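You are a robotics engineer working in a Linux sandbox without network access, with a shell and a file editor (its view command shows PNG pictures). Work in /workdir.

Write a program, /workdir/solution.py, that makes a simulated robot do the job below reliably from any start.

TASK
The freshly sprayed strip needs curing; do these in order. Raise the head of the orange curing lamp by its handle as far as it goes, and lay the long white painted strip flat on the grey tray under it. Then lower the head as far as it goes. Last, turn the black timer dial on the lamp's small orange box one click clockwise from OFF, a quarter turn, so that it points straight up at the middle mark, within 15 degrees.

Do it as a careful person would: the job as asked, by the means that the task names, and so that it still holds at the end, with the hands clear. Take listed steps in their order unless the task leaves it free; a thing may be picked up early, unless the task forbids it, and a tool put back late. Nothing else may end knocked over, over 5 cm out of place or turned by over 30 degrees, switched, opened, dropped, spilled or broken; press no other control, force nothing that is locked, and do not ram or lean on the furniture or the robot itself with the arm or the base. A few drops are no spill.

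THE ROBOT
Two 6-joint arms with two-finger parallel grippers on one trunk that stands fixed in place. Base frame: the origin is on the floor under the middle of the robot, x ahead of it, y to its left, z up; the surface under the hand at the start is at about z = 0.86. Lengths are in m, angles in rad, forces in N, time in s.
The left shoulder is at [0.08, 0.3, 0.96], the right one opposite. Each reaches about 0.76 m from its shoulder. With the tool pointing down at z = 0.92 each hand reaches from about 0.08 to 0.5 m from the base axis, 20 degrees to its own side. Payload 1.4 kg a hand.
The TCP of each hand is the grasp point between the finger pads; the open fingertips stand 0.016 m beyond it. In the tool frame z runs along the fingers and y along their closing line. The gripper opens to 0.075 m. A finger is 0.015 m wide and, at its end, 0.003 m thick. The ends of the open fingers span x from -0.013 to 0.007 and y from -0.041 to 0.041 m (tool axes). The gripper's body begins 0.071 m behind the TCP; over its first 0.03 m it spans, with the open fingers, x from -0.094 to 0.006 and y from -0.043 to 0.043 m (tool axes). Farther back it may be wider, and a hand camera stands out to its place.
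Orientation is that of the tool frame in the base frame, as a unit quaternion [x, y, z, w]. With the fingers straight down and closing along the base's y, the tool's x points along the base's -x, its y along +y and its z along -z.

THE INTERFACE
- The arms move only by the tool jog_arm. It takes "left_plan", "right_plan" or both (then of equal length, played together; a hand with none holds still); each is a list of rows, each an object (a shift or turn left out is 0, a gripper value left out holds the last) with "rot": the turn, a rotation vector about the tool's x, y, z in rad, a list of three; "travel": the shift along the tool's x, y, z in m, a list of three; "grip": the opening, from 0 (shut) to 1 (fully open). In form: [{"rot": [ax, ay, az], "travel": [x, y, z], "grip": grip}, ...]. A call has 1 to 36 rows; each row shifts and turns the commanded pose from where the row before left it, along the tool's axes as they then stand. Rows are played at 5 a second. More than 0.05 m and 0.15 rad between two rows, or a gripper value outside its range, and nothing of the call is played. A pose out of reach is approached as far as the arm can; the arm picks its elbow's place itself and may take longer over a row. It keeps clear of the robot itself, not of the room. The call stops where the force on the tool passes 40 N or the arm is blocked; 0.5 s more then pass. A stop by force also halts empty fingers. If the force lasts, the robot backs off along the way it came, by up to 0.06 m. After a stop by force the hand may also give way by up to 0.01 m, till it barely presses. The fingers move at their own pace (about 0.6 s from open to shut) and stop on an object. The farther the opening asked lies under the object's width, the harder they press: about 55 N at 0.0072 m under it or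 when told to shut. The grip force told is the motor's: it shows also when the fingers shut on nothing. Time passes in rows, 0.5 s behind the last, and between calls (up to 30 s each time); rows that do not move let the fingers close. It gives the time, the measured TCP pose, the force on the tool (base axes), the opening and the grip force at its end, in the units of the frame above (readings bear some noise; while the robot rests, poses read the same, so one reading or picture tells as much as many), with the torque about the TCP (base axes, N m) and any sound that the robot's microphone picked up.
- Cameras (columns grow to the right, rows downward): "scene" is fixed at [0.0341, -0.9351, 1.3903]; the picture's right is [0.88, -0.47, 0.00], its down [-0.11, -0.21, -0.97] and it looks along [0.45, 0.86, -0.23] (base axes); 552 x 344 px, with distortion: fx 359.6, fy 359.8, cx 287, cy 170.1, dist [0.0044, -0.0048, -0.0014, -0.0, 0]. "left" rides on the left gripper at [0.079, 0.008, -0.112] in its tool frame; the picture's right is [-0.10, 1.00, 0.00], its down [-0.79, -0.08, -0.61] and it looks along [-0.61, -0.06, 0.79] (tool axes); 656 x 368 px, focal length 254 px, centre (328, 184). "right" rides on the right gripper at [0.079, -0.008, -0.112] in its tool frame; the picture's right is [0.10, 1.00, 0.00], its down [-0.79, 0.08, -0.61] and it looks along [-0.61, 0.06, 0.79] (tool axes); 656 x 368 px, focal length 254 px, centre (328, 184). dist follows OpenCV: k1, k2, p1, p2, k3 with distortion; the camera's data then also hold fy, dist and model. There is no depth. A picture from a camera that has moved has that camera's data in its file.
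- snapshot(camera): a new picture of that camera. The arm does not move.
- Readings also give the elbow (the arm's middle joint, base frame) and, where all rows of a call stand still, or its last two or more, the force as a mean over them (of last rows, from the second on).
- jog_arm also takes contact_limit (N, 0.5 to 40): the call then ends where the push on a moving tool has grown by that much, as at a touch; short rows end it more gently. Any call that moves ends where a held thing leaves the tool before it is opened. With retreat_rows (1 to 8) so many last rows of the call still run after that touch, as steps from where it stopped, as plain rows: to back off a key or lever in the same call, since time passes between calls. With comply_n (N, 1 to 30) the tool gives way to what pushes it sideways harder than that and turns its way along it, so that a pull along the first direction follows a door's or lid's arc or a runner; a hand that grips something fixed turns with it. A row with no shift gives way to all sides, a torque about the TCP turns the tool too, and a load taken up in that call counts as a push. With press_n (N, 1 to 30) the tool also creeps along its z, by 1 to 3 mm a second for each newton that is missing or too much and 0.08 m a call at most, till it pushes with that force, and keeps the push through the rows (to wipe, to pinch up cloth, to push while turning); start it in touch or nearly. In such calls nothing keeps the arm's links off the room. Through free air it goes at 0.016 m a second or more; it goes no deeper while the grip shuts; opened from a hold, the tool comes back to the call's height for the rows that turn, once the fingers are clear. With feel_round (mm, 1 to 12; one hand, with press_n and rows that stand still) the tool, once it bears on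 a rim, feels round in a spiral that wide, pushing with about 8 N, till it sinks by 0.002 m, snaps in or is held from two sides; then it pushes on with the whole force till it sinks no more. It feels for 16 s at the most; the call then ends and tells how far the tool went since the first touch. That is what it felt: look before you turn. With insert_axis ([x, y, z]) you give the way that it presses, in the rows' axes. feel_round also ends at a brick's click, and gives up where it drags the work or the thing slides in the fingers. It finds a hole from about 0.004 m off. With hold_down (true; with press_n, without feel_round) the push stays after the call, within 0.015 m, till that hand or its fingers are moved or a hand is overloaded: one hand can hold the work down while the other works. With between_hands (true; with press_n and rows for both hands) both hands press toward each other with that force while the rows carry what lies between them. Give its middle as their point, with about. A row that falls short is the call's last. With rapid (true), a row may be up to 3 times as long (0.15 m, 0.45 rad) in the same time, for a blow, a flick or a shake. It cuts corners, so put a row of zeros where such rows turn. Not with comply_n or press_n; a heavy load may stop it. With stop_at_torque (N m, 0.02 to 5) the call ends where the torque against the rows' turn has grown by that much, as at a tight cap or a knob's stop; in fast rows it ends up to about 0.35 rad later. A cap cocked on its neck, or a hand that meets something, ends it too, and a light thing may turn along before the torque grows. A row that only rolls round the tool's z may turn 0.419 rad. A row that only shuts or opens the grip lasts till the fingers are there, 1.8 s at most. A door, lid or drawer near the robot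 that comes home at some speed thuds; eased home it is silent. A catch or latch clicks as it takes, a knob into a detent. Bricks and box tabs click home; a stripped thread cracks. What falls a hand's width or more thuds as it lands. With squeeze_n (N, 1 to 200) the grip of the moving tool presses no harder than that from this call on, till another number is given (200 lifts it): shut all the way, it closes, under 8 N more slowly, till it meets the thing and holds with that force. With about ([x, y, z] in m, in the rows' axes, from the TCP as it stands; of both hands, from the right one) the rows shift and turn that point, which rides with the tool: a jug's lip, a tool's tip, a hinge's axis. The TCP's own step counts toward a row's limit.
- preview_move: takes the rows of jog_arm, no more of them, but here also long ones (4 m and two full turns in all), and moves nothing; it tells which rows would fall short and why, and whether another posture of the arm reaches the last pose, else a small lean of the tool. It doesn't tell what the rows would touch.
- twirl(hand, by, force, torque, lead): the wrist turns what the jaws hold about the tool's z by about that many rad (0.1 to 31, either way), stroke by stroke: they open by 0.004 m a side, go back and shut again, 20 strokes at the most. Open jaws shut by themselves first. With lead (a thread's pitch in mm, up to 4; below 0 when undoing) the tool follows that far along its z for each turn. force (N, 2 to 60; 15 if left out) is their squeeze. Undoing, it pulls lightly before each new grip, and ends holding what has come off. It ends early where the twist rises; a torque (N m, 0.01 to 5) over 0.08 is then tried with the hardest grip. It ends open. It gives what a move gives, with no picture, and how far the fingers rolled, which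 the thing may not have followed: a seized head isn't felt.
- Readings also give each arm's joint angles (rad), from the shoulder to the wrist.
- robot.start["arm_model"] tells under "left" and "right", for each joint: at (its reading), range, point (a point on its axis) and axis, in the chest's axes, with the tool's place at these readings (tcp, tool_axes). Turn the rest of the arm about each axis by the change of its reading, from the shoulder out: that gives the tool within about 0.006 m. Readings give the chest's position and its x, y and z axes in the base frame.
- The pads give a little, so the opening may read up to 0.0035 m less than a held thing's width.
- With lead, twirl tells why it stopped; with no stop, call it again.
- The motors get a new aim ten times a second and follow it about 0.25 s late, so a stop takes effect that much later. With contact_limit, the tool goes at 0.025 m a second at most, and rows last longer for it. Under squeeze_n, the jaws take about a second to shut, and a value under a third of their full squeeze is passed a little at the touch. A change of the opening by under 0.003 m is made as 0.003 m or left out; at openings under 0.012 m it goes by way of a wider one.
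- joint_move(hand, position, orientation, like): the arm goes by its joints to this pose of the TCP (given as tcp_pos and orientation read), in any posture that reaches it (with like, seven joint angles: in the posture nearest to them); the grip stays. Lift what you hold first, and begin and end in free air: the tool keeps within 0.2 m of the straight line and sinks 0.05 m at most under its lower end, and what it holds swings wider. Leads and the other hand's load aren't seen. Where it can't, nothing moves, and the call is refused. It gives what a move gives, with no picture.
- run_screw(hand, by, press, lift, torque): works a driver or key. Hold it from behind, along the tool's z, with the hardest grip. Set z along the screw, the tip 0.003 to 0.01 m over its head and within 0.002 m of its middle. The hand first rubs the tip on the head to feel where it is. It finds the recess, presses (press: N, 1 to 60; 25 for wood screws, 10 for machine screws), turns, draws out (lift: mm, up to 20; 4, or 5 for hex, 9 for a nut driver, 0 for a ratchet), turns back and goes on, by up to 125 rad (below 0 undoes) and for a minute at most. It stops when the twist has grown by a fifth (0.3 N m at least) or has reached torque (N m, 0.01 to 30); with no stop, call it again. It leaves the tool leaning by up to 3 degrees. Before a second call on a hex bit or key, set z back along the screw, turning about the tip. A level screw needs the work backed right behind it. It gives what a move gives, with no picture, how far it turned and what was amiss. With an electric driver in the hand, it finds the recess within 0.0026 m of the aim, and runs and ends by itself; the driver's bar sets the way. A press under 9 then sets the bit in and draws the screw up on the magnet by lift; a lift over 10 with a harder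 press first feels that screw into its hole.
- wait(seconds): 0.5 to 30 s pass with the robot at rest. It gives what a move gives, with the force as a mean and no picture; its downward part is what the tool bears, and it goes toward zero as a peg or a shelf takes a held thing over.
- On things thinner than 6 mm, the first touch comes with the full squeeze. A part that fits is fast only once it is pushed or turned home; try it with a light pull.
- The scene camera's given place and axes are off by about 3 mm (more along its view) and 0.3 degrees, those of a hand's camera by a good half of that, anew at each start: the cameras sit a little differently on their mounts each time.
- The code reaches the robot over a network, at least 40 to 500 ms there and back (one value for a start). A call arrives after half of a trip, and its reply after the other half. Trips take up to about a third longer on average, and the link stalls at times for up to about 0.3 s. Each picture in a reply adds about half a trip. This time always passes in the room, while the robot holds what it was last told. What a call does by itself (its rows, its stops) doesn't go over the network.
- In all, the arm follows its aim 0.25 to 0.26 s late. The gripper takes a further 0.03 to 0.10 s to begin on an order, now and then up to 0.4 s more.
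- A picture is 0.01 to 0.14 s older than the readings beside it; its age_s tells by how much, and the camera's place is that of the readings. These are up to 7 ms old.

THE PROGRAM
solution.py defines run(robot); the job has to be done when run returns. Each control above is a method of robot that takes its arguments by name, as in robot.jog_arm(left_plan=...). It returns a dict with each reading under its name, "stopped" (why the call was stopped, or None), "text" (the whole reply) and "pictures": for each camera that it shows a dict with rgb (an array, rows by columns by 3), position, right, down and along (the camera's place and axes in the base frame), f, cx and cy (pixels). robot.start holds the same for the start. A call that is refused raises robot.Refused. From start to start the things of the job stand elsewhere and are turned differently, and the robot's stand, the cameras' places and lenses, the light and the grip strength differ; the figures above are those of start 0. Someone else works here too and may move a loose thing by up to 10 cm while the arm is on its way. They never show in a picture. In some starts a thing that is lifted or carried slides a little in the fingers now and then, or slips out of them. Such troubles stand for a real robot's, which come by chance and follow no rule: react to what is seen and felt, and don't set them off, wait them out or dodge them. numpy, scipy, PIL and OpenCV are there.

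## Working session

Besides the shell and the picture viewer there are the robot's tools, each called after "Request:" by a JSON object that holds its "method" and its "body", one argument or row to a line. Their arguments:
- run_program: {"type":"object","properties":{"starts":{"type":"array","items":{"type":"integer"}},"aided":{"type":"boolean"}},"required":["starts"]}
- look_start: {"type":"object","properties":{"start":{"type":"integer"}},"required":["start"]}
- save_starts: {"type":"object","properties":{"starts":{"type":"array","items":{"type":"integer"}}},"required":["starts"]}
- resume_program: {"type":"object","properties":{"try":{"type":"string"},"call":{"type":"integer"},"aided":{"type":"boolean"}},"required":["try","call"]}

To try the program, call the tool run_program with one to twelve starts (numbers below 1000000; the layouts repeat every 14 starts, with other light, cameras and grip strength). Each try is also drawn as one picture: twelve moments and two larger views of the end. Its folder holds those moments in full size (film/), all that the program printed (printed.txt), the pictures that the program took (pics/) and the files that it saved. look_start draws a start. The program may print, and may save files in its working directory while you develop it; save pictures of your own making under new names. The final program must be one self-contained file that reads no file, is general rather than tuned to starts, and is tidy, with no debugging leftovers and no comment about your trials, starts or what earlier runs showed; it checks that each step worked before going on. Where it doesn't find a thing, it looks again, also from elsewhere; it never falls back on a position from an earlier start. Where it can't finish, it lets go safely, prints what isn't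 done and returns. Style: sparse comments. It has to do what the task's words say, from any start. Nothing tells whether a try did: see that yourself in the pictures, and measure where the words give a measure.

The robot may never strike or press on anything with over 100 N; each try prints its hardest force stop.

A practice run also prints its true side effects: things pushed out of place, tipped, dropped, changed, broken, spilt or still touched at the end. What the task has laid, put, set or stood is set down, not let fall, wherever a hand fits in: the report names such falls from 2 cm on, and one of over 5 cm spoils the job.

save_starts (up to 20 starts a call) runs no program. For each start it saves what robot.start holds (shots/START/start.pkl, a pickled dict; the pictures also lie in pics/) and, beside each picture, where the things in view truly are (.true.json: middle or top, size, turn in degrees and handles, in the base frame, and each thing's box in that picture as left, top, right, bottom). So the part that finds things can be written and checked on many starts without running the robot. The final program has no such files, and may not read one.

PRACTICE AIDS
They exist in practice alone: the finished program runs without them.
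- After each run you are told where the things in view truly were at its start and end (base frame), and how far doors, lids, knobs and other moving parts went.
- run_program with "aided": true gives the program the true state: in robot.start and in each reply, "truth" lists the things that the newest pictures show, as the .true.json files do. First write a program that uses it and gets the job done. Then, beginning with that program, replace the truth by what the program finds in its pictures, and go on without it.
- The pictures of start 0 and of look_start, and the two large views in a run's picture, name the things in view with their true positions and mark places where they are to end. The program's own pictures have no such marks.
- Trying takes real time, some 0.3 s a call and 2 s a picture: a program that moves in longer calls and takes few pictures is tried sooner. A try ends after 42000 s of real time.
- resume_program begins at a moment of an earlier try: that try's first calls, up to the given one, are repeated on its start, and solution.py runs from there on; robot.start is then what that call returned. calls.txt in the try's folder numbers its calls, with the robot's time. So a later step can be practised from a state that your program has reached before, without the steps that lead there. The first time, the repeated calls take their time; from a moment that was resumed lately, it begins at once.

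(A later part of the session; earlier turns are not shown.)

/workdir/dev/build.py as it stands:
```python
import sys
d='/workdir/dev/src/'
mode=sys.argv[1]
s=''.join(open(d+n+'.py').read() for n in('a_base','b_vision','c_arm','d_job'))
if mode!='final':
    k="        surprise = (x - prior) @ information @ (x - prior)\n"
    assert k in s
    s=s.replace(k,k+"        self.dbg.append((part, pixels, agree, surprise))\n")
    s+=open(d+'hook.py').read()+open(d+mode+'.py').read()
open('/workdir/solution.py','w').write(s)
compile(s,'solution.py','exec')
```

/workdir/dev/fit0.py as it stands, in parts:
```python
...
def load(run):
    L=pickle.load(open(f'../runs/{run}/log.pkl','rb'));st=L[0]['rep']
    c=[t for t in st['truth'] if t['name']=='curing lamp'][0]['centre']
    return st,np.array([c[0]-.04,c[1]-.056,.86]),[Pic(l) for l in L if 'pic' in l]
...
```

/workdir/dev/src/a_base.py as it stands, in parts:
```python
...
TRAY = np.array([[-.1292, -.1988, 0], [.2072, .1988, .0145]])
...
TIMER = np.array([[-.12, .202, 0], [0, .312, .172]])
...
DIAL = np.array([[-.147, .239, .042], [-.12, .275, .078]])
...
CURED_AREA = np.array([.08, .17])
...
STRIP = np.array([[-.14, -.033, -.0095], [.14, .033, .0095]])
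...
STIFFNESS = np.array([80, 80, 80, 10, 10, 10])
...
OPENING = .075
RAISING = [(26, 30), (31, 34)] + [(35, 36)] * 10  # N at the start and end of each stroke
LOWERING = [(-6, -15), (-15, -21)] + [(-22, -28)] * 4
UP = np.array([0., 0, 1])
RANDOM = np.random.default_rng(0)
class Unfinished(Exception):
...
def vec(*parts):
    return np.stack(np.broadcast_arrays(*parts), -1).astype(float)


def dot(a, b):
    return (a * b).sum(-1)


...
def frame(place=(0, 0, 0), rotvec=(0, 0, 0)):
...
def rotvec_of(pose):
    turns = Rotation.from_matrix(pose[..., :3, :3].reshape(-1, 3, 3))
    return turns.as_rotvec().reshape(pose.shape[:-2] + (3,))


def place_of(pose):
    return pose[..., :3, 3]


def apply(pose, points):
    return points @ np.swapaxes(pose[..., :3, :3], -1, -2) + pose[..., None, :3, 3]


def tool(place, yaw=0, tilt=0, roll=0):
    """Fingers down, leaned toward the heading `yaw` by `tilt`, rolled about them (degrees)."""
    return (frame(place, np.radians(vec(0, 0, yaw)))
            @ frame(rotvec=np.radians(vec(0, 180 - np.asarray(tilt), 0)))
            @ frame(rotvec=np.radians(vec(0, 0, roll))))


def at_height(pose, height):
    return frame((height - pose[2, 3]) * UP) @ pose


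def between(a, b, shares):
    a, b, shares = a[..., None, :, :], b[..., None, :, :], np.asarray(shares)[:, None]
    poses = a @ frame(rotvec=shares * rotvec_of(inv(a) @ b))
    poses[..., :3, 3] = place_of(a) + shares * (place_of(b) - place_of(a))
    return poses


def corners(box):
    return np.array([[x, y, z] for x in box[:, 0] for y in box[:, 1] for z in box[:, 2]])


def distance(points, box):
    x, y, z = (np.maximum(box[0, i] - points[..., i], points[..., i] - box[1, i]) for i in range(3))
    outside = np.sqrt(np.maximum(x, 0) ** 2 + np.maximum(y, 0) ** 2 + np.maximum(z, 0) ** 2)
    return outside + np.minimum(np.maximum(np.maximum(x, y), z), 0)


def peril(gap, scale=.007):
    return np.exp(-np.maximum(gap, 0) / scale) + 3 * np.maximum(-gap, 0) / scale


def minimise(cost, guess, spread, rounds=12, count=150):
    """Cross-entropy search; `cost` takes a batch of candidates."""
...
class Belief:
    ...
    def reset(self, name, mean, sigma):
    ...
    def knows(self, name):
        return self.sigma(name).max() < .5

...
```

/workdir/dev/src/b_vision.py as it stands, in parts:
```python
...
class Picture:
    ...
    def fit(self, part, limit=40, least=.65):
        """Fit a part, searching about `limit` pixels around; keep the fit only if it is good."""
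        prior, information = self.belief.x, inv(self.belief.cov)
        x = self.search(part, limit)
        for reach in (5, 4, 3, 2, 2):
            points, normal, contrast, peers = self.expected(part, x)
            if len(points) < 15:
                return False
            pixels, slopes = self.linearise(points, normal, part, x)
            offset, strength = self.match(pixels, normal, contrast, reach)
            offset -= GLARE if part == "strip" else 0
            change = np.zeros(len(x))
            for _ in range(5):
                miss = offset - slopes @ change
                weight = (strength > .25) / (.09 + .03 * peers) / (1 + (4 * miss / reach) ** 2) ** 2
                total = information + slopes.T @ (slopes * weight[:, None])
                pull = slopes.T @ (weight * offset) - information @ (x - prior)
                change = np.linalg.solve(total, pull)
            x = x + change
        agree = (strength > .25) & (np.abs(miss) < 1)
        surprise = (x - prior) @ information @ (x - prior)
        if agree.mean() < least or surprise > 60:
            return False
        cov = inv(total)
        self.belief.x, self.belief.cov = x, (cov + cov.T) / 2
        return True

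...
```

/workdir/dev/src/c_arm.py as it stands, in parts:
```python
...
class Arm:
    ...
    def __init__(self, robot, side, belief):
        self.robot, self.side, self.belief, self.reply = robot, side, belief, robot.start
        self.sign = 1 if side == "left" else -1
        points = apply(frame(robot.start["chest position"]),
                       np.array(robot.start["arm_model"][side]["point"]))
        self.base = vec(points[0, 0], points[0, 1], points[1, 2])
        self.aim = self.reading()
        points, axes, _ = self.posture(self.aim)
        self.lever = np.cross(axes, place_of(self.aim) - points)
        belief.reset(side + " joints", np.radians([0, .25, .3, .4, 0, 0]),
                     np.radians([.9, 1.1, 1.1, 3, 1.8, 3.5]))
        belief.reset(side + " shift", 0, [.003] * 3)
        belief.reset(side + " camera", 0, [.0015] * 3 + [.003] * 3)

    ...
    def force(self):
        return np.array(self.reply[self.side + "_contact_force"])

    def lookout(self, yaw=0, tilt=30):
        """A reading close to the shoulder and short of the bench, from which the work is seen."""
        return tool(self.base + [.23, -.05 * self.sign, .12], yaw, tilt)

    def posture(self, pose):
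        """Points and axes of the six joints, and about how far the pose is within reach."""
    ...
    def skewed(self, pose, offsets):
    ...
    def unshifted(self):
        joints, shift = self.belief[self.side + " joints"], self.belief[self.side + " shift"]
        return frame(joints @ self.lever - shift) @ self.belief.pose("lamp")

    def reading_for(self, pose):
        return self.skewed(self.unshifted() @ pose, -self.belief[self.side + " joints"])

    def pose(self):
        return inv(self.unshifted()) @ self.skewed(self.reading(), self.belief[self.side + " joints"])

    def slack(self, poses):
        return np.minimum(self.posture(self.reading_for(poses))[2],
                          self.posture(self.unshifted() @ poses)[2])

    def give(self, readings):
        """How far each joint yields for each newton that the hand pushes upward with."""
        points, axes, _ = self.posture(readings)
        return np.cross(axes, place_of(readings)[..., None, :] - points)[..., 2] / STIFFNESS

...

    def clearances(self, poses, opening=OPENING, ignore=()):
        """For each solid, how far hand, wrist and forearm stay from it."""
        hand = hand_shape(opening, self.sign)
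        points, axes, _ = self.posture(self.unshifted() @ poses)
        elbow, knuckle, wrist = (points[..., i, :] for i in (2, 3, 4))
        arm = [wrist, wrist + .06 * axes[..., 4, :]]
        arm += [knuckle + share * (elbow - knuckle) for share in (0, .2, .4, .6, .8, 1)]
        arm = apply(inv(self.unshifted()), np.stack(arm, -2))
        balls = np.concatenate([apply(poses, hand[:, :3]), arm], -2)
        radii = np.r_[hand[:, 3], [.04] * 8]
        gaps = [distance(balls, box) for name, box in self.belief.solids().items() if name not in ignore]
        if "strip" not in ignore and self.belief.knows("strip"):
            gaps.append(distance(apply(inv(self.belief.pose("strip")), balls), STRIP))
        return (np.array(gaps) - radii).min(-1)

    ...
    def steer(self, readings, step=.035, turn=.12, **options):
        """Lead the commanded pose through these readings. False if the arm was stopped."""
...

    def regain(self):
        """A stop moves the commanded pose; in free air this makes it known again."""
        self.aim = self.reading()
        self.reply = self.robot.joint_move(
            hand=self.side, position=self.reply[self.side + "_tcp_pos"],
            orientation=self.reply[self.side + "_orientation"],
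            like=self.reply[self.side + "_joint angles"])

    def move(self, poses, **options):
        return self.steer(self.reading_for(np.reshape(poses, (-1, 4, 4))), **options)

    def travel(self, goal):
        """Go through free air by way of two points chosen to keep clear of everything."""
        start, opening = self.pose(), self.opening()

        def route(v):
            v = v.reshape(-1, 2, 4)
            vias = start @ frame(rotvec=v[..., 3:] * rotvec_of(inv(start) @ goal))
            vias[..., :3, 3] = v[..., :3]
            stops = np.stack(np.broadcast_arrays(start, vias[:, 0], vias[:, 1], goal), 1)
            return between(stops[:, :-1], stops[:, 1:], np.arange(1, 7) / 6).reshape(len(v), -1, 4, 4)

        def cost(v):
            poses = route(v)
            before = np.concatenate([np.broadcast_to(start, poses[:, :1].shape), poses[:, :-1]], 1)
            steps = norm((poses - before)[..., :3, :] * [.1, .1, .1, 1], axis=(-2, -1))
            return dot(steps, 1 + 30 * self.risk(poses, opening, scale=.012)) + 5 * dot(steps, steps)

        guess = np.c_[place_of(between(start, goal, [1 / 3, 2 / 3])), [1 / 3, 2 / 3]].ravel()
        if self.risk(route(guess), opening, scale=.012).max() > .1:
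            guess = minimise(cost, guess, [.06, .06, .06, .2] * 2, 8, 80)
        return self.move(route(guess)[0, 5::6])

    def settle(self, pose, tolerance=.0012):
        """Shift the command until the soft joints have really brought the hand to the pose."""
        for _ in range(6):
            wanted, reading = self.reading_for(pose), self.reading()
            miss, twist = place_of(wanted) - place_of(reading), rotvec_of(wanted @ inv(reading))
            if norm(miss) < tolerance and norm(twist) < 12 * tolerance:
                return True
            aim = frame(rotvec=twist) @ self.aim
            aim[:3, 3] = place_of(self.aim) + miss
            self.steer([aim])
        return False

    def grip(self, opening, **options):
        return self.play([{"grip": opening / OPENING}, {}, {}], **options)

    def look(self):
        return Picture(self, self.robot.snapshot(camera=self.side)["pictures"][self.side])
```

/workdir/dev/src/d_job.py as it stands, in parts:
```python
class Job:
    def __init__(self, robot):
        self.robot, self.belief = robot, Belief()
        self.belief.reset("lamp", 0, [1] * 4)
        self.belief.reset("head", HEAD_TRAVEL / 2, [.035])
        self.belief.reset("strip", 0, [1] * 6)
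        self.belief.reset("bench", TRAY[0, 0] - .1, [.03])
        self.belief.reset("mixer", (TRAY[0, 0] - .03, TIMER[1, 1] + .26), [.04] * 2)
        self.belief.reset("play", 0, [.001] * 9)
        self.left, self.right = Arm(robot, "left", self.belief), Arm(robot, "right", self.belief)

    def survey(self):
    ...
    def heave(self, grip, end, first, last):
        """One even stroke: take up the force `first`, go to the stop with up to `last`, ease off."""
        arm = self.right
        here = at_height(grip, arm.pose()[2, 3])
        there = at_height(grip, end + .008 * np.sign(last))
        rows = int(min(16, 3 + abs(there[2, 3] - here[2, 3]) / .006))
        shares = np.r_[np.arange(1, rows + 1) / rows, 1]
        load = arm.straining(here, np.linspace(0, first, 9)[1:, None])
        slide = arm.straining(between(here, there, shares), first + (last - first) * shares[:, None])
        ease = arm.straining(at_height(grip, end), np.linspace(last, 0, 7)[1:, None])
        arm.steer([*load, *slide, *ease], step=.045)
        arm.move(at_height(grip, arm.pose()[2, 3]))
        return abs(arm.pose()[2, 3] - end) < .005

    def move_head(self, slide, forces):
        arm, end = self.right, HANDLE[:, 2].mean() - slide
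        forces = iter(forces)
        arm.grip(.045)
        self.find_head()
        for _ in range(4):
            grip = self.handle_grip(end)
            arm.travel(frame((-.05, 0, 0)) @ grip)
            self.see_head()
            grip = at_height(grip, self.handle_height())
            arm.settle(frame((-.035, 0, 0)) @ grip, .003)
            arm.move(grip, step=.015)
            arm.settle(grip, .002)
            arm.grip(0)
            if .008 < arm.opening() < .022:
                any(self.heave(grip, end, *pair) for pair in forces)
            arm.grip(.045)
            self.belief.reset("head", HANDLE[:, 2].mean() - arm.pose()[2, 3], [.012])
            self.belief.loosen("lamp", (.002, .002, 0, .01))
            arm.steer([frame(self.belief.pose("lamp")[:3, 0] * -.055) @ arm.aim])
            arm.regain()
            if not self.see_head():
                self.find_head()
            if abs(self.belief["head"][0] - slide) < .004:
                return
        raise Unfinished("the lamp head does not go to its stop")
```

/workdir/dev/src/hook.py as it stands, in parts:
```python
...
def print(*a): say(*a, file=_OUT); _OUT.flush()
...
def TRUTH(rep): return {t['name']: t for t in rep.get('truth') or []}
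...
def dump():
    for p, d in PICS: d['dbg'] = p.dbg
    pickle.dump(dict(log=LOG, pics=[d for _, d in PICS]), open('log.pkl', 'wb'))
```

```bash
cd /workdir/dev; python3 - <<'E'
s=open('src/a_base.py').read()
s=s.replace('''RAISING = [(26, 30), (31, 34)] + [(35, 36)] * 10''','''RAISING = [(24, 27), (28, 31), (32, 34)] + [(35, 36)] * 20''')
s=s.replace('''def between(a, b''','''def raised(pose, height):
    return frame(np.multiply.outer(height, UP)) @ pose


def between(a, b''')
s=s.replace('''def at_height(pose, height):
    return frame((height - pose[2, 3]) * UP) @ pose
''','''def at_height(pose, height):
    return raised(pose, height - pose[2, 3])
''')
open('src/a_base.py','w').write(s)

s=open('src/b_vision.py').read()
s=s.replace('''        if agree.mean() < least or surprise > 60:
''','''        shares = 1 / np.maximum(peers, 8) if part == "strip" else None
        if np.average(agree, weights=shares) < least or surprise > 60:
''')
open('src/b_vision.py','w').write(s)

s=open('src/c_arm.py').read()
s=s.replace('''        self.aim = self.reading()
        points, axes, _ = self.posture(self.aim)''','''        self.aim, self.load, self.adrift = self.reading(), 0, False
        points, axes, _ = self.posture(self.aim)''')
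a=s.index('    def give(self'); b=s.index('    def clearances')
s=s[:a]+'''    def give(self, readings, lean=0):
        """How far each joint yields for each newton that the hand pushes upward with, and `lean`
        times that outward."""
        points, axes, _ = self.posture(readings)
        push = UP + lean * np.cross(axes[..., 1:2, :], UP)
        return dot(np.cross(axes, place_of(readings)[..., None, :] - points), push) / STIFFNESS

    def straining(self, poses, force, lean=0):
        """The command under which the hand, held at these poses, pushes upward with this force."""
        readings = self.reading_for(poses)
        return self.skewed(readings, force * self.give(readings, lean))

'''+s[b:]
s=s.replace('''                self.aim = self.reading()
                return False''','''                self.aim, self.adrift = self.reading(), True
                return False''')
a=s.index('    def regain'); b=s.index('    def travel')
s=s[:a]+'''    def regain(self):
        """A stop moves the commanded pose; in free air this makes it known again."""
        if self.adrift:
            self.reply = self.robot.joint_move(
                hand=self.side, position=self.reply[self.side + "_tcp_pos"],
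                orientation=self.reply[self.side + "_orientation"],
                like=self.reply[self.side + "_joint angles"])
            self.aim, self.adrift = self.reading(), False

    def move(self, poses, **options):
        return self.steer(self.straining(np.reshape(poses, (-1, 4, 4)), self.load), **options)

    def shift(self, way, **options):
        return self.steer([frame(self.belief.pose("lamp")[:3, :3] @ way) @ self.aim], **options)

'''+s[b:]
s=s.replace('''        start, opening = self.pose(), self.opening()

        def route''','''        self.regain()
        start, opening = self.pose(), self.opening()

        def route''')
s=s.replace('''    def settle(self''','''    def park(self, yaw=0, tilt=30):
        self.travel(self.pose_for(self.lookout(yaw, tilt)))

    def settle(self''')
s=s.replace('''    def pose(self):
        return inv(self.unshifted()) @ self.skewed(self.reading(), self.belief[self.side + " joints"])
''','''    def pose_for(self, reading):
        return inv(self.unshifted()) @ self.skewed(reading, self.belief[self.side + " joints"])

    def pose(self):
        return self.pose_for(self.reading())
''')
open('src/c_arm.py','w').write(s)

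s=open('src/d_job.py').read()
s=s.replace('''        load = arm.straining(here, np.linspace(0, first, 9)[1:, None])
        slide = arm.straining(between(here, there, shares), first + (last - first) * shares[:, None])
        ease = arm.straining(at_height(grip, end), np.linspace(last, 0, 7)[1:, None])
        arm.steer([*load, *slide, *ease], step=.045)
''','''        poses = [*[here] * 8, *between(here, there, shares), *[at_height(grip, end)] * 6]
        forces = np.r_[np.linspace(0, first, 9)[1:], first + (last - first) * shares,
                       np.linspace(last, 0, 7)[1:]]
        arm.steer(arm.straining(np.array(poses), forces[:, None], LEAN), step=.045)
''')
s=s.replace('''            arm.steer([frame(self.belief.pose("lamp")[:3, 0] * -.055) @ arm.aim])
            arm.regain()
''','''            arm.shift((-.055, 0, 0))
''')
s=s.replace('''

class Job:''','''

def lying(v, floor):
    """The strip's pose for (x, y, yaw) when it is level with its underside at this height."""
    return frame(vec(v[..., 0], v[..., 1], floor + STRIP[1, 2]), v[..., 2:3] * UP)


def tip_depth(tilt):
    return .017 * np.cos(np.radians(tilt)) + .008 * np.sin(np.radians(tilt))


def hold_at(offset, tilt):
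    """The hand in the strip's frame, taking it by its bare sides."""
    return tool(vec(offset - .005, 0, STRIP[0, 2] + .003 + tip_depth(tilt)), 0, tilt)


class Job:''',1)
s+='''
    def strip_risk(self, poses):
        """How near the strip comes to things, and its middle to the edge of the bench."""
        rim, solids = apply(poses, STRIP_RIM), self.belief.solids()
        edge = solids.pop("bench")[0, 0]
        gaps = np.array([distance(rim, box).min(-1) for box in solids.values()])
        return peril(gaps, .005).sum(0) + peril(poses[..., 0, 3] - edge - .008, .005)

    def plan_carry(self, arm):
        """Choose the grip and where to set the strip down: on the tray by the right hand, and by
        the left, which cannot reach the tray, on the bench in front of it."""
        onto_tray, edge = arm is self.right, self.belief["bench"][0]
        floor, heading = TRAY[1, 2] * onto_tray, -arm.sign * np.pi / 2
        turned = frame(rotvec=np.pi * UP)

        def cost(v, strip):
            hold, goal = hold_at(v[:, 0], v[:, 1]), lying(v[:, 2:], floor)
            grips = np.array([strip @ hold, goal @ hold])
            total = (arm.risk(np.array([grips, raised(grips, .06)]), ignore=UNDERFOOT, scale=.005).sum((0, 1))
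                     + self.strip_risk(raised(goal, LIFT)) + (v[:, 0] / .07) ** 2
                     + peril(.115 - np.abs(v[:, 0]), .003) + peril(37 - v[:, 1], 2) + peril(v[:, 1] - 10, 4))
            if onto_tray:
                return total + np.abs(v[:, 2]) / .04 + (v[:, 3] / .02) ** 2 + ((v[:, 4] - heading) / .25) ** 2
            return (total + 2 * self.right.risk(goal @ turned @ hold_at(0, 27), ignore=UNDERFOOT, scale=.005)
                    + peril(v[:, 2] - edge - .015, .007) + (v[:, 3] - .1) ** 2 / .02
                    + ((v[:, 4] - heading) / .15) ** 2)

        plans = []
        for strip in (self.belief.pose("strip"), self.belief.pose("strip") @ turned):
            guess = (0, 27, -.04, 0, heading) if onto_tray else (0, 27, edge + .04, .12, heading)
            v = minimise(lambda v: cost(v, strip), guess, (.04, 5, .025, .02, .08), 10, 100)
            plans.append((cost(v[None], strip)[0], strip, hold_at(v[0], v[1]), lying(v[2:], floor)))
        return min(plans, key=lambda plan: plan[0])[1:]

    def plan_route(self, arm, hold, start, goal):
        """Level poses of the strip, low over bench and tray, from above `start` to above `goal`."""
        floor = max(start[2, 3], goal[2, 3]) - STRIP[1, 2] + LIFT
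        start, goal = (np.r_[place_of(p)[:2], np.arctan2(p[1, 0], p[0, 0])] for p in (start, goal))
        weights = np.array([np.interp(np.arange(21), np.arange(0, 21, 5), k) for k in np.eye(5)]).T

        def route(v):
            stops = np.c_[np.tile(start, (len(v), 1)), v, np.tile(goal, (len(v), 1))]
            return weights @ stops.reshape(-1, 5, 3)

        def cost(v):
            path = route(v)
            poses, steps = lying(path, floor), norm(np.diff(path, axis=1) * [1, 1, .14], axis=-1)
            risk = self.strip_risk(poses) + arm.risk(poses @ hold, .066, UNDERFOOT, .005)
            return dot(steps, 1 + 10 * (risk[:, 1:] + risk[:, :-1])) + 10 * dot(steps, steps)

        lane = (self.belief["bench"][0] + DIAL[0, 0]) / 2 - .02
        guesses = np.array([start + np.array(shares) * (goal - start) for shares in (
            [[.25] * 3, [.5] * 3, [.75] * 3], [[0, .7, .3], [.2, 1, .7], [.6, 1, 1]],
            [[.7, 0, .4], [1, .15, .9], [1, .6, 1]])])
        guesses[2, 1:, 0] = lane
        guess = guesses.reshape(3, 9)[cost(guesses.reshape(3, 9)).argmin()]
        best = minimise(cost, guess, [.015, .03, .12] * 3, 12, 80)
        return lying(route(best[None])[0], floor)

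    def see_strip(self, arm, afresh=False):
        picture = arm.look()
        picture.fit("lamp")
        if not afresh and picture.fit("strip", 12, .75):
            return True
        return picture.find_strip()

    def find_strip(self):
        arms = [self.left, self.right]
        if self.belief.knows("strip") and self.belief["strip"][1] < TIMER[0, 1]:
            arms.reverse()
        for yaw, tilt in ((0, 30), (30, 35), (-25, 30), (15, 15), (50, 35)):
            for arm in arms:
                arm.park(-arm.sign * yaw, tilt)
                picture = arm.look()
                if picture.fit("lamp") and arm is self.left:
                    picture.fit("mixer")
                if picture.find_strip():
                    return
        raise Unfinished("the strip was not found")

    def take_strip(self, arm):
        """Close the hand on the strip; returns the strip's pose, the hold and the goal."""
        arm.grip(OPENING)
        strip, hold, goal = self.plan_carry(arm)
        for height in (.07, HOVER, HOVER):
            if height > HOVER:
                arm.travel(raised(strip @ hold, height))
            else:
                arm.settle(raised(strip @ hold, height))
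            if not self.see_strip(arm, afresh=height > HOVER):
                return None
            seen = self.belief.pose("strip")
            seen = seen @ frame(rotvec=np.pi * UP * (dot(seen[:3, 0], strip[:3, 0]) < 0))
            change, strip = np.abs(apply(seen, STRIP) - apply(strip, STRIP)).max(), seen
            if change > .02:
                return None
        arm.settle(raised(strip @ hold, HOVER))
        for height in (.017, .008, 0):
            arm.nudge(raised(strip @ hold, height))
        arm.settle(strip @ hold, .002)
        arm.grip(0)
        return (strip, hold, goal) if self.holds_strip(arm) else None

    def holds_strip(self, arm):
        return abs(arm.opening() - 2 * STRIP[1, 1]) < .006

    def carry_strip(self, arm):
        taken = self.take_strip(arm)
        if taken:
            strip, hold, goal = taken
            route = self.plan_route(arm, hold, strip, goal) @ hold
            arm.load = STRIP_WEIGHT
            for poses in (route[:1], route[1:6], route[6:11], route[11:16], route[16:]):
                if not (arm.move(poses, step=.02) and self.holds_strip(arm)):
                    break
                arm.bear(poses[-1])
            else:
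                arm.settle(route[-1], .003)
                arm.load = 0
                arm.move(raised(goal @ hold, -.002), step=.006)
                self.belief.reset("strip", (*place_of(goal), np.arctan2(goal[1, 0], goal[0, 0]), 0, 0), [.004] * 6)
            arm.load = 0
        arm.grip(OPENING)
        arm.shift((0, 0, .05))
        arm.park()
'''
open('src/d_job.py','w').write(s)

s=open('src/c_arm.py').read()
a=s.index('    def settle(self'); b=s.index('    def grip(self')
s=s[:a]+'''    def miss(self, pose):
        wanted, reading = self.reading_for(pose), self.reading()
        return place_of(wanted) - place_of(reading), rotvec_of(wanted @ inv(reading))

    def nudge(self, pose, **options):
        """Shift the command by what the hand still lacks to be at the pose."""
        miss, twist = self.miss(pose)
        aim = frame(rotvec=twist) @ self.aim
        aim[:3, 3] = place_of(self.aim) + miss
        return self.steer([aim], **options)

    def settle(self, pose, tolerance=.0012):
        """Nudge until the soft joints have really brought the hand to the pose."""
        for _ in range(6):
            miss, twist = self.miss(pose)
            if norm(miss) < tolerance and norm(twist) < 12 * tolerance:
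                return True
            self.nudge(pose)
        return False

    def bear(self, pose):
        """Correct the load that the commands allow for, from how far the hand hangs under the pose."""
        for _ in range(3):
            sag = self.miss(pose)[0][2]
            if abs(sag) < .003:
                return
            self.load += .8 * sag / dot(self.give(self.reading()) ** 2, STIFFNESS)
            self.move(pose)

'''+s[b:]
open('src/c_arm.py','w').write(s)
s=open('src/a_base.py').read()
s=s.replace('''LOWERING =''','''LEAN = .15  # leaning outward spares the shoulder's motor
LOWERING =''')
s=s.replace('''UP = np.array''','''STRIP_WEIGHT, LIFT, HOVER = 1.5, .012, .026
STRIP_RIM = np.array([[x, y, z] for x in np.linspace(*STRIP[:, 0], 15) for y in STRIP[:, 1]
                      for z in STRIP[:, 2]] + [[x, 0, 0] for x in STRIP[:, 0]])
UNDERFOOT = ("bench", "strip")
UP = np.array''')
open('src/a_base.py','w').write(s)
E
cat > plan1.py <<'E'
import pickle,sys,time,numpy as np,cv2
exec(''.join(open(f'/workdir/dev/src/{n}.py').read() for n in('a_base','b_vision','c_arm','d_job')))
np.set_printoptions(precision=0,suppress=True,linewidth=170)
class Rb: pass
rb=Rb();rb.start=pickle.load(open('../shots/9/start.pkl','rb'))
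def mk(X,Y,s,floor=0):
    j=Job(rb);b=j.belief;b.reset('mixer',(-.177,.59),[.001]*2);b.reset('bench',-.24,[.001]);b.reset('lamp',(X,Y,.86,0),[.001]*4);b.reset('head',0,[.001])
    b.reset('strip',(s[0],s[1],floor+.0095,np.radians(s[2]),0,0),[.001]*6);return j
def xyz(p): return np.r_[place_of(p)[:2]*1000,np.degrees(np.arctan2(p[1,0],p[0,0]))]
def check(j,arm):
    t=time.time();strip,hold,goal=j.plan_carry(arm);t1=time.time();route=j.plan_route(arm,hold,strip,goal);t2=time.time()
    fine=between(route[:-1],route[1:],np.arange(4)/4).reshape(-1,4,4);H=fine@hold
    sol=j.belief.solids();sol.pop('bench');rim=apply(fine,STRIP_RIM)
    print(arm.side[0],xyz(strip),'off %.0f tilt %.0f'%(hold[0,3]*1000,np.degrees(np.arccos(-hold[2,2]))),'goal',xyz(goal),'grip clr %.0f slack %.0f'%(arm.clearances(strip@hold,.075,UNDERFOOT).min()*1000,arm.slack(strip@hold)*1000),
      'route: hand %.0f slack %.0f strip %.0f edge %.0f'%(arm.clearances(H,.066,UNDERFOOT).min()*1000,arm.slack(H).min()*1000,min(distance(rim,b).min() for b in sol.values())*1000,(fine[:,0,3].min()+.24)*1000),'%.1f %.1fs'%(t1-t,t2-t1))
    return goal
S=[(.64,-.22,-.089,.457,-40),(.59,-.22,-.105,.46,3),(.69,-.17,-.09,.427,-10),(.64,-.17,-.108,.473,33),(.69,-.22,-.138,.46,15),(.64,-.22,-.022,.454,17),(.69,-.22,-.047,.471,-6),(.59,-.17,-.09,.444,35),(.69,-.22,-.003,.435,13),(.69,-.22,-.06,.374,6),(.69,-.22,.06,.44,13),(.69,-.22,.09,.44,13),(.69,-.17,-.2,.46,15),(.69,-.17,-.215,.3,-90)]
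if __name__=='__main__':
  for X,Y,*s in S:
    print(X,Y,end=' ');j=mk(X,Y,s);g=check(j,j.left);v=xyz(g);j=mk(X,Y,(v[0]/1000,v[1]/1000,v[2]));print('          ',end=' ');check(j,j.right)
E
python3 plan1.py
```

```text
0.64 -0.22 Traceback (most recent call last):
  File "/workdir/dev/plan1.py", line 20, in <module>
    print(X,Y,end=' ');j=mk(X,Y,s);g=check(j,j.left);v=xyz(g);j=mk(X,Y,(v[0]/1000,v[1]/1000,v[2]));print('          ',end=' ');check(j,j.right)
                                     ~~~~~^^^^^^^^^^
  File "/workdir/dev/plan1.py", line 11, in check
    t=time.time();strip,hold,goal=j.plan_carry(arm);t1=time.time();route=j.plan_route(arm,hold,strip,goal);t2=time.time()
                                  ~~~~~~~~~~~~^^^^^
  File "<string>", line 827, in plan_carry
  File "<string>", line 129, in minimise
  File "<string>", line 827, in <lambda>
  File "<string>", line 813, in cost
NameError: name 'hold_at' is not defined
```

```bash
cd /workdir/dev; head -5 src/d_job.py; python3 - <<'E'
s=open('src/d_job.py').read()
s='''def lying(v, floor):
    """The strip's pose for (x, y, yaw) when it is level with its underside at this height."""
    return frame(vec(v[..., 0], v[..., 1], floor + STRIP[1, 2]), v[..., 2:3] * UP)


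def tip_depth(tilt):
    return .017 * np.cos(np.radians(tilt)) + .008 * np.sin(np.radians(tilt))


def hold_at(offset, tilt):
    """The hand in the strip's frame, taking it by its bare sides."""
    return tool(vec(offset - .005, 0, STRIP[0, 2] + .003 + tip_depth(tilt)), 0, tilt)


'''+s.lstrip('\n')
open('src/d_job.py','w').write(s)
E
python3 plan1.py
```

```text
class Job:
    def __init__(self, robot):
        self.robot, self.belief = robot, Belief()
        self.belief.reset("lamp", 0, [1] * 4)
        self.belief.reset("head", HEAD_TRAVEL / 2, [.035])
0.64 -0.22 l [-89. 457. -40.] off -35 tilt 30 goal [-205.  118.  -89.] grip clr 11 slack 104 route: hand 11 slack 38 strip 12 edge 27 0.8 1.1s
           r [-205.  118.   91.] off -5 tilt 32 goal [-105.    0.   85.] grip clr 34 slack 110 route: hand 18 slack 33 strip 12 edge 35 0.4 1.0s
0.59 -0.22 l [-105.  460.    3.] off -8 tilt 28 goal [-203.  109.  -90.] grip clr 68 slack 149 route: hand 14 slack 43 strip 7 edge 25 0.6 0.9s
           r [-203.  109.   90.] off -3 tilt 32 goal [-100.    1.   85.] grip clr 32 slack 125 route: hand 18 slack 67 strip 12 edge 37 0.4 0.9s
0.69 -0.17 l [-90. 427. -10.] off -16 tilt 31 goal [-209.  141.  -89.] grip clr 54 slack 69 route: hand 13 slack 33 strip 10 edge 26 0.5 0.9s
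           r [-209.  141.   91.] off -18 tilt 32 goal [-144.    1.   82.] grip clr 38 slack 55 route: hand 18 slack 29 strip 12 edge 31 0.4 1.2s
0.64 -0.17 l [-108.  473.   33.] off -8 tilt 29 goal [-203.  111.  -90.] grip clr 56 slack 100 route: hand 13 slack 42 strip 13 edge 25 0.7 0.9s
           r [-203.  111.   90.] off -12 tilt 32 goal [-102.   -0.   85.] grip clr 32 slack 104 route: hand 18 slack 32 strip 12 edge 37 0.4 0.9s
0.69 -0.22 l [-138.  460.   15.] off -22 tilt 33 goal [-213.  157.  -88.] grip clr 72 slack 116 route: hand 12 slack 30 strip 12 edge 26 0.5 0.9s
           r [-213.  157.   92.] off -12 tilt 33 goal [-137.   -1.   79.] grip clr 42 slack 68 route: hand 18 slack 28 strip 12 edge 27 0.4 0.9s
0.64 -0.22 l [-22. 454.  17.] off -17 tilt 31 goal [-205.  129.  -89.] grip clr 67 slack 41 route: hand 13 slack 37 strip 16 edge 26 0.5 0.8s
           r [-205.  129.   91.] off -7 tilt 32 goal [-106.    1.   85.] grip clr 34 slack 111 route: hand 18 slack 34 strip 12 edge 35 0.4 1.1s
0.69 -0.22 l [-47. 471.  -6.] off -26 tilt 33 goal [-213.  152.  -88.] grip clr 51 slack 46 route: hand 11 slack 32 strip 14 edge 27 0.5 1.0s
           r [-213.  152.   92.] off -19 tilt 34 goal [-130.    1.   77.] grip clr 42 slack 72 route: hand 18 slack 26 strip 12 edge 27 0.4 0.9s
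0.59 -0.17 l [-90. 444.  35.] off -3 tilt 26 goal [-201.   89.  -90.] grip clr 59 slack 112 route: hand 14 slack 53 strip 14 edge 25 0.6 0.9s
           r [-201.   89.   90.] off -3 tilt 32 goal [-94.   1.  85.] grip clr 30 slack 129 route: hand 18 slack 68 strip 12 edge 39 0.4 0.9s
0.69 -0.22 l [ -3. 435.  13.] off -65 tilt 35 goal [-211.  113.  -88.] grip clr 39 slack 30 route: hand 12 slack 26 strip 13 edge 26 0.6 0.9s
           r [-211.  113.   92.] off -14 tilt 32 goal [-143.    2.   82.] grip clr 40 slack 76 route: hand 18 slack 28 strip 12 edge 29 0.4 0.9s
0.69 -0.22 l [-60. 374.   6.] off -99 tilt 33 goal [-213.   90.  -87.] grip clr 12 slack 95 route: hand 12 slack 39 strip 5 edge 23 0.5 0.9s
           r [-213.   90.   93.] off -18 tilt 31 goal [-149.   -1.   83.] grip clr 41 slack 78 route: hand 18 slack 30 strip 12 edge 27 0.4 1.0s
0.69 -0.22 l [ 60. 440.  13.] off -114 tilt 37 goal [-213.   96.  -87.] grip clr 32 slack 24 route: hand 16 slack 20 strip 11 edge 25 0.6 1.1s
           r [-213.   96.   93.] off -21 tilt 32 goal [-135.   -0.   78.] grip clr 41 slack 79 route: hand 18 slack 29 strip 12 edge 27 0.5 1.1s
0.69 -0.22 l [ 90. 440.  13.] off -119 tilt 42 goal [-209.  102.  -87.] grip clr 30 slack 19 route: hand 13 slack 16 strip 11 edge 28 0.6 0.9s
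           r [-209.  102.   93.] off -10 tilt 32 goal [-145.    1.   82.] grip clr 38 slack 72 route: hand 18 slack 28 strip 12 edge 31 0.4 0.9s
0.69 -0.17 l [-200.  460.   15.] off -17 tilt 32 goal [-209.  139.  -89.] grip clr 78 slack 169 route: hand 13 slack 33 strip 6 edge 26 0.6 0.9s
           r [-209.  139.   91.] off -14 tilt 32 goal [-149.    0.   84.] grip clr 38 slack 55 route: hand 18 slack 30 strip 12 edge 31 0.3 0.8s
0.69 -0.17 l [-215.  300.  -90.] off -20 tilt 32 goal [-208.  136.  -89.] grip clr 22 slack 86 route: hand 18 slack 32 strip 26 edge 25 0.5 0.9s
           r [-208.  136.   91.] off -18 tilt 32 goal [-148.   -2.   84.] grip clr 37 slack 57 route: hand 18 slack 30 strip 12 edge 32 0.4 1.0s
```

```bash
cd /workdir/dev; python3 - <<'E'
s=open('src/d_job.py').read()
s=s.replace('''            grips = np.array([strip @ hold, goal @ hold])
            total = (arm.risk(np.array([grips, raised(grips, .06)]), ignore=UNDERFOOT, scale=.005).sum((0, 1))
                     + self.strip_risk(raised(goal, LIFT)) + (v[:, 0] / .07) ** 2
''','''            total = (grip_risk(arm, strip, hold) + grip_risk(arm, goal, hold)
                     + self.strip_risk(raised(goal, LIFT)) + (v[:, 0] / .06) ** 2
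''')
s=s.replace('''2 * self.right.risk(goal @ turned @ hold_at(0, 27), ignore=UNDERFOOT, scale=.005)''','''grip_risk(self.right, goal @ turned, hold_at(0, 27))''')
s=s.replace('''class Job:''','''def grip_risk(arm, strip, hold):
    """The risk of coming down on the strip with the open hand."""
    ignore = UNDERFOOT + ("tray",) * bool(strip[..., 2, 3].mean() > TRAY[1, 2])
    poses = np.array([raised(strip @ hold, height) for height in (0, .06)])
    return arm.risk(poses, ignore=ignore, scale=.005).sum(0)


class Job:''',1)
open('src/d_job.py','w').write(s)
E
python3 plan1.py
```

```text
0.64 -0.22 l [-89. 457. -40.] off 3 tilt 30 goal [-206.  149.  -89.] grip clr 13 slack 76 route: hand 13 slack 34 strip 10 edge 25 0.9 1.2s
           r [-206.  149.   91.] off -4 tilt 32 goal [-106.    1.   85.] grip clr 36 slack 107 route: hand 18 slack 33 strip 12 edge 34 0.6 1.1s
0.59 -0.22 l [-105.  460.    3.] off -7 tilt 28 goal [-203.  110.  -90.] grip clr 68 slack 149 route: hand 14 slack 43 strip 7 edge 25 0.8 1.1s
           r [-203.  110.   90.] off -3 tilt 32 goal [-100.    1.   85.] grip clr 32 slack 124 route: hand 18 slack 67 strip 12 edge 37 0.6 1.1s
0.69 -0.17 l [-90. 427. -10.] off -14 tilt 32 goal [-209.  140.  -89.] grip clr 53 slack 68 route: hand 13 slack 33 strip 9 edge 26 0.7 0.9s
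           r [-209.  140.   91.] off -15 tilt 32 goal [-145.    1.   82.] grip clr 38 slack 56 route: hand 18 slack 29 strip 12 edge 31 0.7 0.9s
0.64 -0.17 l [-108.  473.   33.] off -8 tilt 29 goal [-203.  112.  -90.] grip clr 56 slack 100 route: hand 13 slack 42 strip 13 edge 24 0.6 0.9s
           r [-203.  112.   90.] off -10 tilt 32 goal [-103.   -0.   85.] grip clr 32 slack 102 route: hand 18 slack 32 strip 12 edge 37 0.5 0.9s
0.69 -0.22 l [-138.  460.   15.] off -18 tilt 33 goal [-213.  161.  -88.] grip clr 71 slack 113 route: hand 13 slack 29 strip 12 edge 27 0.6 0.8s
           r [-213.  161.   92.] off -14 tilt 33 goal [-135.    2.   79.] grip clr 42 slack 68 route: hand 18 slack 27 strip 12 edge 27 0.5 0.9s
0.64 -0.22 l [-22. 454.  17.] off -15 tilt 31 goal [-205.  130.  -89.] grip clr 67 slack 40 route: hand 15 slack 36 strip 15 edge 25 0.6 0.9s
           r [-205.  130.   91.] off -5 tilt 32 goal [-106.    1.   85.] grip clr 34 slack 111 route: hand 18 slack 33 strip 12 edge 35 0.4 0.8s
0.69 -0.22 l [-47. 471.  -6.] off -22 tilt 34 goal [-213.  156.  -88.] grip clr 51 slack 43 route: hand 11 slack 32 strip 14 edge 27 0.7 0.8s
           r [-213.  156.   92.] off -15 tilt 34 goal [-129.    2.   77.] grip clr 41 slack 70 route: hand 18 slack 25 strip 12 edge 27 0.4 0.8s
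0.59 -0.17 l [-90. 444.  35.] off -4 tilt 26 goal [-201.   88.  -90.] grip clr 59 slack 113 route: hand 14 slack 52 strip 13 edge 25 0.6 0.8s
           r [-201.   88.   90.] off -2 tilt 32 goal [-93.   1.  85.] grip clr 30 slack 129 route: hand 18 slack 67 strip 12 edge 39 0.4 0.8s
0.69 -0.22 l [ -3. 435.  13.] off -62 tilt 35 goal [-211.  113.  -88.] grip clr 39 slack 29 route: hand 12 slack 25 strip 13 edge 26 0.7 0.8s
           r [-211.  113.   92.] off -13 tilt 33 goal [-144.    2.   82.] grip clr 39 slack 75 route: hand 18 slack 29 strip 12 edge 29 0.5 0.8s
0.69 -0.22 l [-60. 374.   6.] off -97 tilt 34 goal [-213.   86.  -87.] grip clr 10 slack 95 route: hand 11 slack 37 strip 4 edge 24 0.6 0.8s
           r [-213.   86.   93.] off -12 tilt 31 goal [-145.   -1.   81.] grip clr 41 slack 78 route: hand 18 slack 29 strip 12 edge 27 0.5 0.8s
0.69 -0.22 l [ 60. 440.  13.] off -114 tilt 37 goal [-213.   94.  -87.] grip clr 32 slack 23 route: hand 15 slack 20 strip 11 edge 26 0.6 0.8s
           r [-213.   94.   93.] off -17 tilt 32 goal [-135.   -0.   78.] grip clr 41 slack 79 route: hand 18 slack 28 strip 12 edge 27 0.5 0.8s
0.69 -0.22 l [ 90. 440.  13.] off -119 tilt 42 goal [-210.  102.  -87.] grip clr 30 slack 19 route: hand 13 slack 16 strip 11 edge 28 0.6 0.8s
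           r [-210.  102.   93.] off -13 tilt 31 goal [-146.    2.   82.] grip clr 38 slack 73 route: hand 18 slack 29 strip 12 edge 30 0.4 0.7s
0.69 -0.17 l [-200.  460.   15.] off -15 tilt 32 goal [-209.  138.  -89.] grip clr 77 slack 168 route: hand 13 slack 33 strip 7 edge 27 0.6 0.8s
           r [-209.  138.   91.] off -12 tilt 32 goal [-149.   -0.   84.] grip clr 38 slack 55 route: hand 18 slack 30 strip 12 edge 31 0.5 0.9s
0.69 -0.17 l [-215.  300.  -90.] off -18 tilt 32 goal [-209.  136.  -89.] grip clr 21 slack 86 route: hand 18 slack 32 strip 26 edge 25 0.7 0.9s
           r [-209.  136.   91.] off -16 tilt 32 goal [-148.   -2.   84.] grip clr 38 slack 57 route: hand 18 slack 30 strip 12 edge 31 0.6 0.9s
```

```bash
cd /workdir/dev; cat > plan2.py <<'E'
from plan1 import *
np.set_printoptions(precision=2)
j=mk(.59,-.22,(-.2,.11,90));R=j.right
for x in(-.12,-.09,-.06,-.03,0):
    g=lying(np.array([x,0,np.radians(85)]),.0145);h=hold_at(0,32)
    print(x,R.slack(g@h)*1000,R.slack(raised(g@h,.06))*1000,grip_risk(R,g,h),j.strip_risk(raised(g,LIFT)),R.clearances(g@h)*1000)
E
python3 plan2.py
```

```text
-0.12 79.65489627682837 45.78699569436868 0.06507561168118398 0.09072165982815053 [ 20.39   5.89 192.55 167.95 214.61  69.48  73.84 555.14 554.12 555.78   6.96]
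-0.09 68.70481382756239 34.024465078417315 0.6773254724131798 0.09072453798874865 [ 20.39   5.89 162.91 166.04 214.63  58.26  69.37 555.51 554.04 554.23  35.91]
-0.06 40.971446101109535 15.882656024000019 3.8430255652234173 0.09072453517445465 [ 20.39   5.89 133.4  166.04 217.    55.4   70.06 557.36 554.14 554.04  65.75]
-0.03 13.052019982990382 -25.285401785610397 23.77798024499147 0.09072453435771023 [ 20.39   5.89 104.1  166.04 223.11  55.39  77.07 560.76 555.47 554.04  92.76]
0 -14.9099340602743 -37.57710118404922 45.141136677413115 0.09072453431722229 [ 20.39   5.89  75.17 166.04 231.19  55.37  91.56 565.69 558.37 554.04 117.89]
```

```bash
cd /workdir/dev; cat > plan2.py <<'E'
from plan1 import *
np.set_printoptions(precision=0)
for Y in(-.22,-.17):
  j=mk(.69,Y,(-.2,.11,90));R=j.right
  xs=np.arange(-.2,.05,.002)
  for yaw in(90,80,70,60,50,40):
    out=[]
    for tilt in(15,25,30,35,38):
        g=lying(vec(xs,0,np.radians(yaw)),.0145)@hold_at(0,tilt)
        out.append([xs[R.slack(raised(g,h))>.006].max()*1000 for h in(0,.03)])
    print(Y,yaw,*np.array(out))
  for tilt in (20,25,30,35,40):
    g=tool(vec(xs,0,.0145+.004+tip_depth(tilt)),0,tilt);print('push',tilt,xs[R.slack(g)>.006].max()*1000+17*np.sin(np.radians(tilt))+33)
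E
python3 plan2.py
```

```text
-0.22 90 [-140. -152.] [-134. -148.] [-132. -146.] [-132. -144.] [-130. -142.]
-0.22 80 [-136. -148.] [-122. -136.] [-116. -128.] [-112. -122.] [-108. -120.]
-0.22 70 [-132. -144.] [-112. -124.] [-102. -114.] [ -92. -104.] [-86. -98.]
-0.22 60 [-128. -140.] [-100. -112.] [-88. -98.] [-74. -86.] [-66. -76.]
-0.22 50 [-124. -136.] [ -92. -104.] [-74. -86.] [-58. -70.] [-48. -60.]
-0.22 40 [-122. -134.] [-84. -96.] [-64. -76.] [-46. -56.] [-34. -44.]
push 20 -63.185657563463565
push 25 -37.81548955040802
push 30 -14.499999999999886
push 35 8.750799417967919
push 40 31.927389364671324
-0.17 90 [-148. -160.] [-138. -150.] [-134. -146.] [-130. -142.] [-128. -140.]
-0.17 80 [-144. -156.] [-126. -138.] [-118. -130.] [-110. -122.] [-106. -118.]
-0.17 70 [-140. -152.] [-116. -128.] [-104. -116.] [ -92. -104.] [-84. -96.]
-0.17 60 [-136. -148.] [-106. -118.] [ -90. -102.] [-74. -86.] [-66. -76.]
-0.17 50 [-134. -146.] [ -96. -108.] [-78. -90.] [-60. -72.] [-50. -60.]
-0.17 40 [-130. -144.] [ -90. -102.] [-70. -82.] [-50. -60.] [-38. -48.]
push 20 -73.18565756346356
push 25 -49.81548955040802
push 30 -24.499999999999886
push 35 -1.2492005820320884
push 40 21.927389364671313
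```

```bash
cd /workdir/dev; python3 - <<'E'
s=open('src/d_job.py').read()
s=s.replace('''def grip_risk(arm, strip, hold):
    """The risk of coming down on the strip with the open hand."""
    ignore = UNDERFOOT + ("tray",) * bool(strip[..., 2, 3].mean() > TRAY[1, 2])
    poses = np.array([raised(strip @ hold, height) for height in (0, .06)])
''','''def grip_risk(arm, strip, hold):
    """The risk of coming down on the strip with the open hand."""
    ignore = UNDERFOOT + ("tray",) * bool(strip[..., 2, 3].mean() > TRAY[1, 2])
    poses = np.array([raised(strip @ hold, height) for height in (0, HOVER)])
''')
s=s.replace('''                return total + np.abs(v[:, 2]) / .04 + (v[:, 3] / .02) ** 2 + ((v[:, 4] - heading) / .25) ** 2
''','''                return (total + np.abs(v[:, 2]) / .04 + peril(v[:, 2] - TRAY[0, 0] - .02, .008)
                        + (v[:, 3] / .02 + 2 * np.cos(v[:, 4])) ** 2 + ((v[:, 4] - heading) / .45) ** 2)
''')
s=s.replace("guess = (0, 27, -.04, 0, heading) if","guess = (0, 30, -.07, 0, heading - .2) if")
s=s.replace("(.04, 5, .025, .02, .08), 10, 100)","(.04, 5, .025, .02, .15), 12, 100)")
s=s.replace('''        arm.shift((0, 0, .05))
        arm.park()
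''','''        arm.shift((0, 0, HOVER + .005), step=.012)
        arm.park()

    def push_strip(self):
        """The right hand cannot carry the strip far onto the tray, so two fingertips slide it on."""
        arm = self.right

        def fingertips(x, y, tilt=PUSH_TILT):
            height = TRAY[1, 2] + .005 + tip_depth(tilt)
            return tool((x - .017 * np.sin(np.radians(tilt)) - .008 * np.cos(np.radians(tilt)), y, height), 0, tilt)

        def behind():
            x, y, _, yaw = self.belief["strip"][:4]
            skew = 1 / np.tan(yaw)
            return fingertips(x - STRIP[1, 1] - .06 * abs(skew) - .015, y + .04 * skew)

        arm.grip(OPENING)
        arm.travel(raised(behind(), .06))
        if self.see_strip(arm, afresh=True) and self.pushable():
            start, end = behind(), fingertips(-STRIP[1, 1], 0)
            arm.move(raised(start, .01))
            arm.settle(start, .002)
            steps = int(abs(end[0, 3] - start[0, 3]) / .02) + 1
            for pose in [*between(start, end, np.arange(1, steps + 1) / steps), end]:
                if not arm.nudge(pose, step=.008) or norm(arm.miss(pose)[0]) > .015:
                    break
            arm.move(frame((-.03, 0, .01)) @ arm.pose())
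        arm.park()

    def pushable(self):
        x, y, z, yaw = self.belief["strip"][:4]
        return (z > TRAY[1, 2] + STRIP[1, 2] - .002 and x < -.012 and abs(np.cos(yaw)) < .55
                and abs(y + .04 * np.cos(yaw) * np.sin(yaw)) < .015 - .3 * x)

    def strip_laid(self, margin):
        rim = apply(self.belief.pose("strip"), corners(STRIP)[::2])
        return (np.abs(rim[:, :2]) < CURED_AREA - margin).all() and np.abs(rim[:, 2] - TRAY[1, 2]).max() < .004

    def lay_strip(self):
        for _ in range(12):
            self.find_strip()
            if self.strip_laid((.025, .01)):
                return
            if self.pushable():
                self.push_strip()
            elif self.belief["strip"][1] < TIMER[0, 1]:
                self.carry_strip(self.right)
            else:
                self.carry_strip(self.left)
        raise Unfinished("the strip does not lie on the tray")
''')
open('src/d_job.py','w').write(s)
s=open('src/a_base.py').read()
s=s.replace("STRIP_WEIGHT, LIFT, HOVER = 1.5, .012, .026","STRIP_WEIGHT, LIFT, HOVER, PUSH_TILT = 1.5, .012, .026, 39")
open('src/a_base.py','w').write(s)
E
python3 plan1.py | head -20
cat > src/x3.py <<'E'
def TR(j,rep,name='sprayed toe strip'):
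    t=TRUTH(rep)
    if name in t and 'curing lamp' in t:
        c=t['curing lamp']['centre'];O=np.array([c[0]-.04,c[1]-.056,.86]);return (np.array(t[name]['centre'])-O)*1000,t[name]['yaw']
for nm in('find_strip','take_strip','carry_strip','push_strip','plan_carry','plan_route','see_strip','move_head'):
    def wrap(f,nm=nm):
        def g(self,*a,**k):
            print('>>',nm);r=f(self,*a,**k)
            if nm=='plan_carry': print('   hold',place_of(r[1])*1000,'tilt %.0f'%np.degrees(np.arccos(-r[1][2,2])),'goal',place_of(r[2])*1000,np.degrees(rotvec_of(r[2])))
            return r
        return g
    setattr(Job,nm,wrap(getattr(Job,nm)))
def run(robot):
    j=Job(robot);R=j.right;b=j.belief
    try:
        j.survey();j.move_head(0,RAISING);print('UP');R.park();j.lay_strip();print('LAID')
    except Unfinished as e: print('UNFINISHED',e)
    finally: dump()
E
python3 build.py x3
```

```text
0.64 -0.22 l [-89. 457. -40.] off 7 tilt 29 goal [-205.  139.  -90.] grip clr 15 slack 70 route: hand 14 slack 23 strip 10 edge 24 1.0 1.0s
           r [-205.  139.   90.] off -14 tilt 32 goal [-66. -11.  74.] grip clr 34 slack 111 route: hand 18 slack 16 strip 12 edge 35 0.6 0.9s
0.59 -0.22 l [-105.  460.    3.] off -6 tilt 27 goal [-202.  104.  -90.] grip clr 67 slack 142 route: hand 12 slack 35 strip 11 edge 25 0.9 0.8s
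           r [-202.  104.   90.] off -11 tilt 32 goal [-23.  -8.  77.] grip clr 32 slack 121 route: hand 18 slack 17 strip 12 edge 38 0.5 0.7s
0.69 -0.17 l [-90. 427. -10.] off -11 tilt 31 goal [-206.  132.  -89.] grip clr 53 slack 61 route: hand 14 slack 22 strip 8 edge 26 0.7 0.8s
           r [-206.  132.   91.] off -29 tilt 33 goal [-89. -16.  66.] grip clr 35 slack 63 route: hand 18 slack 14 strip 12 edge 34 0.5 0.8s
0.64 -0.17 l [-108.  473.   33.] off -6 tilt 27 goal [-203.  105.  -90.] grip clr 53 slack 94 route: hand 12 slack 33 strip 13 edge 24 0.8 0.9s
           r [-203.  105.   90.] off -18 tilt 32 goal [-62. -11.  74.] grip clr 32 slack 107 route: hand 18 slack 16 strip 12 edge 37 0.7 1.0s
0.69 -0.22 l [-138.  460.   15.] off -16 tilt 32 goal [-210.  154.  -89.] grip clr 70 slack 107 route: hand 10 slack 19 strip 15 edge 25 0.8 0.8s
           r [-210.  154.   91.] off -27 tilt 33 goal [-90. -16.  65.] grip clr 39 slack 71 route: hand 18 slack 14 strip 12 edge 30 0.5 0.8s
0.64 -0.22 l [-22. 454.  17.] off -10 tilt 30 goal [-204.  121.  -89.] grip clr 69 slack 31 route: hand 15 slack 25 strip 15 edge 25 0.8 0.8s
           r [-204.  121.   91.] off -14 tilt 32 goal [-66. -10.  74.] grip clr 33 slack 109 route: hand 18 slack 16 strip 12 edge 36 0.5 0.8s
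0.69 -0.22 l [-47. 471.  -6.] off -18 tilt 32 goal [-210.  152.  -89.] grip clr 52 slack 34 route: hand 13 slack 18 strip 11 edge 26 0.8 0.9s
           r [-210.  152.   91.] off -27 tilt 33 goal [-90. -16.  65.] grip clr 38 slack 72 route: hand 18 slack 14 strip 12 edge 30 0.5 0.8s
0.59 -0.17 l [-90. 444.  35.] off -4 tilt 26 goal [-200.   87.  -90.] grip clr 59 slack 112 route: hand 13 slack 50 strip 14 edge 25 1.0 1.1s
           r [-200.   87.   90.] off -17 tilt 32 goal [-17. -10.  76.] grip clr 30 slack 127 route: hand 18 slack 17 strip 12 edge 40 0.8 1.1s
0.69 -0.22 l [ -3. 435.  13.] off -51 tilt 34 goal [-208.  115.  -89.] grip clr 42 slack 17 route: hand 14 slack 14 strip 14 edge 28 1.1 0.9s
           r [-208.  115.   91.] off -27 tilt 33 goal [-91. -16.  65.] grip clr 37 slack 77 route: hand 18 slack 14 strip 12 edge 32 0.5 0.7s
0.69 -0.22 l [-60. 374.   6.] off -97 tilt 33 goal [-214.  103.  -87.] grip clr 10 slack 94 route: hand 11 slack 46 strip 5 edge 24 0.8 0.8s
           r [-214.  103.   93.] off -26 tilt 33 goal [-90. -16.  65.] grip clr 42 slack 81 route: hand 18 slack 14 strip 12 edge 26 0.6 0.9s
```

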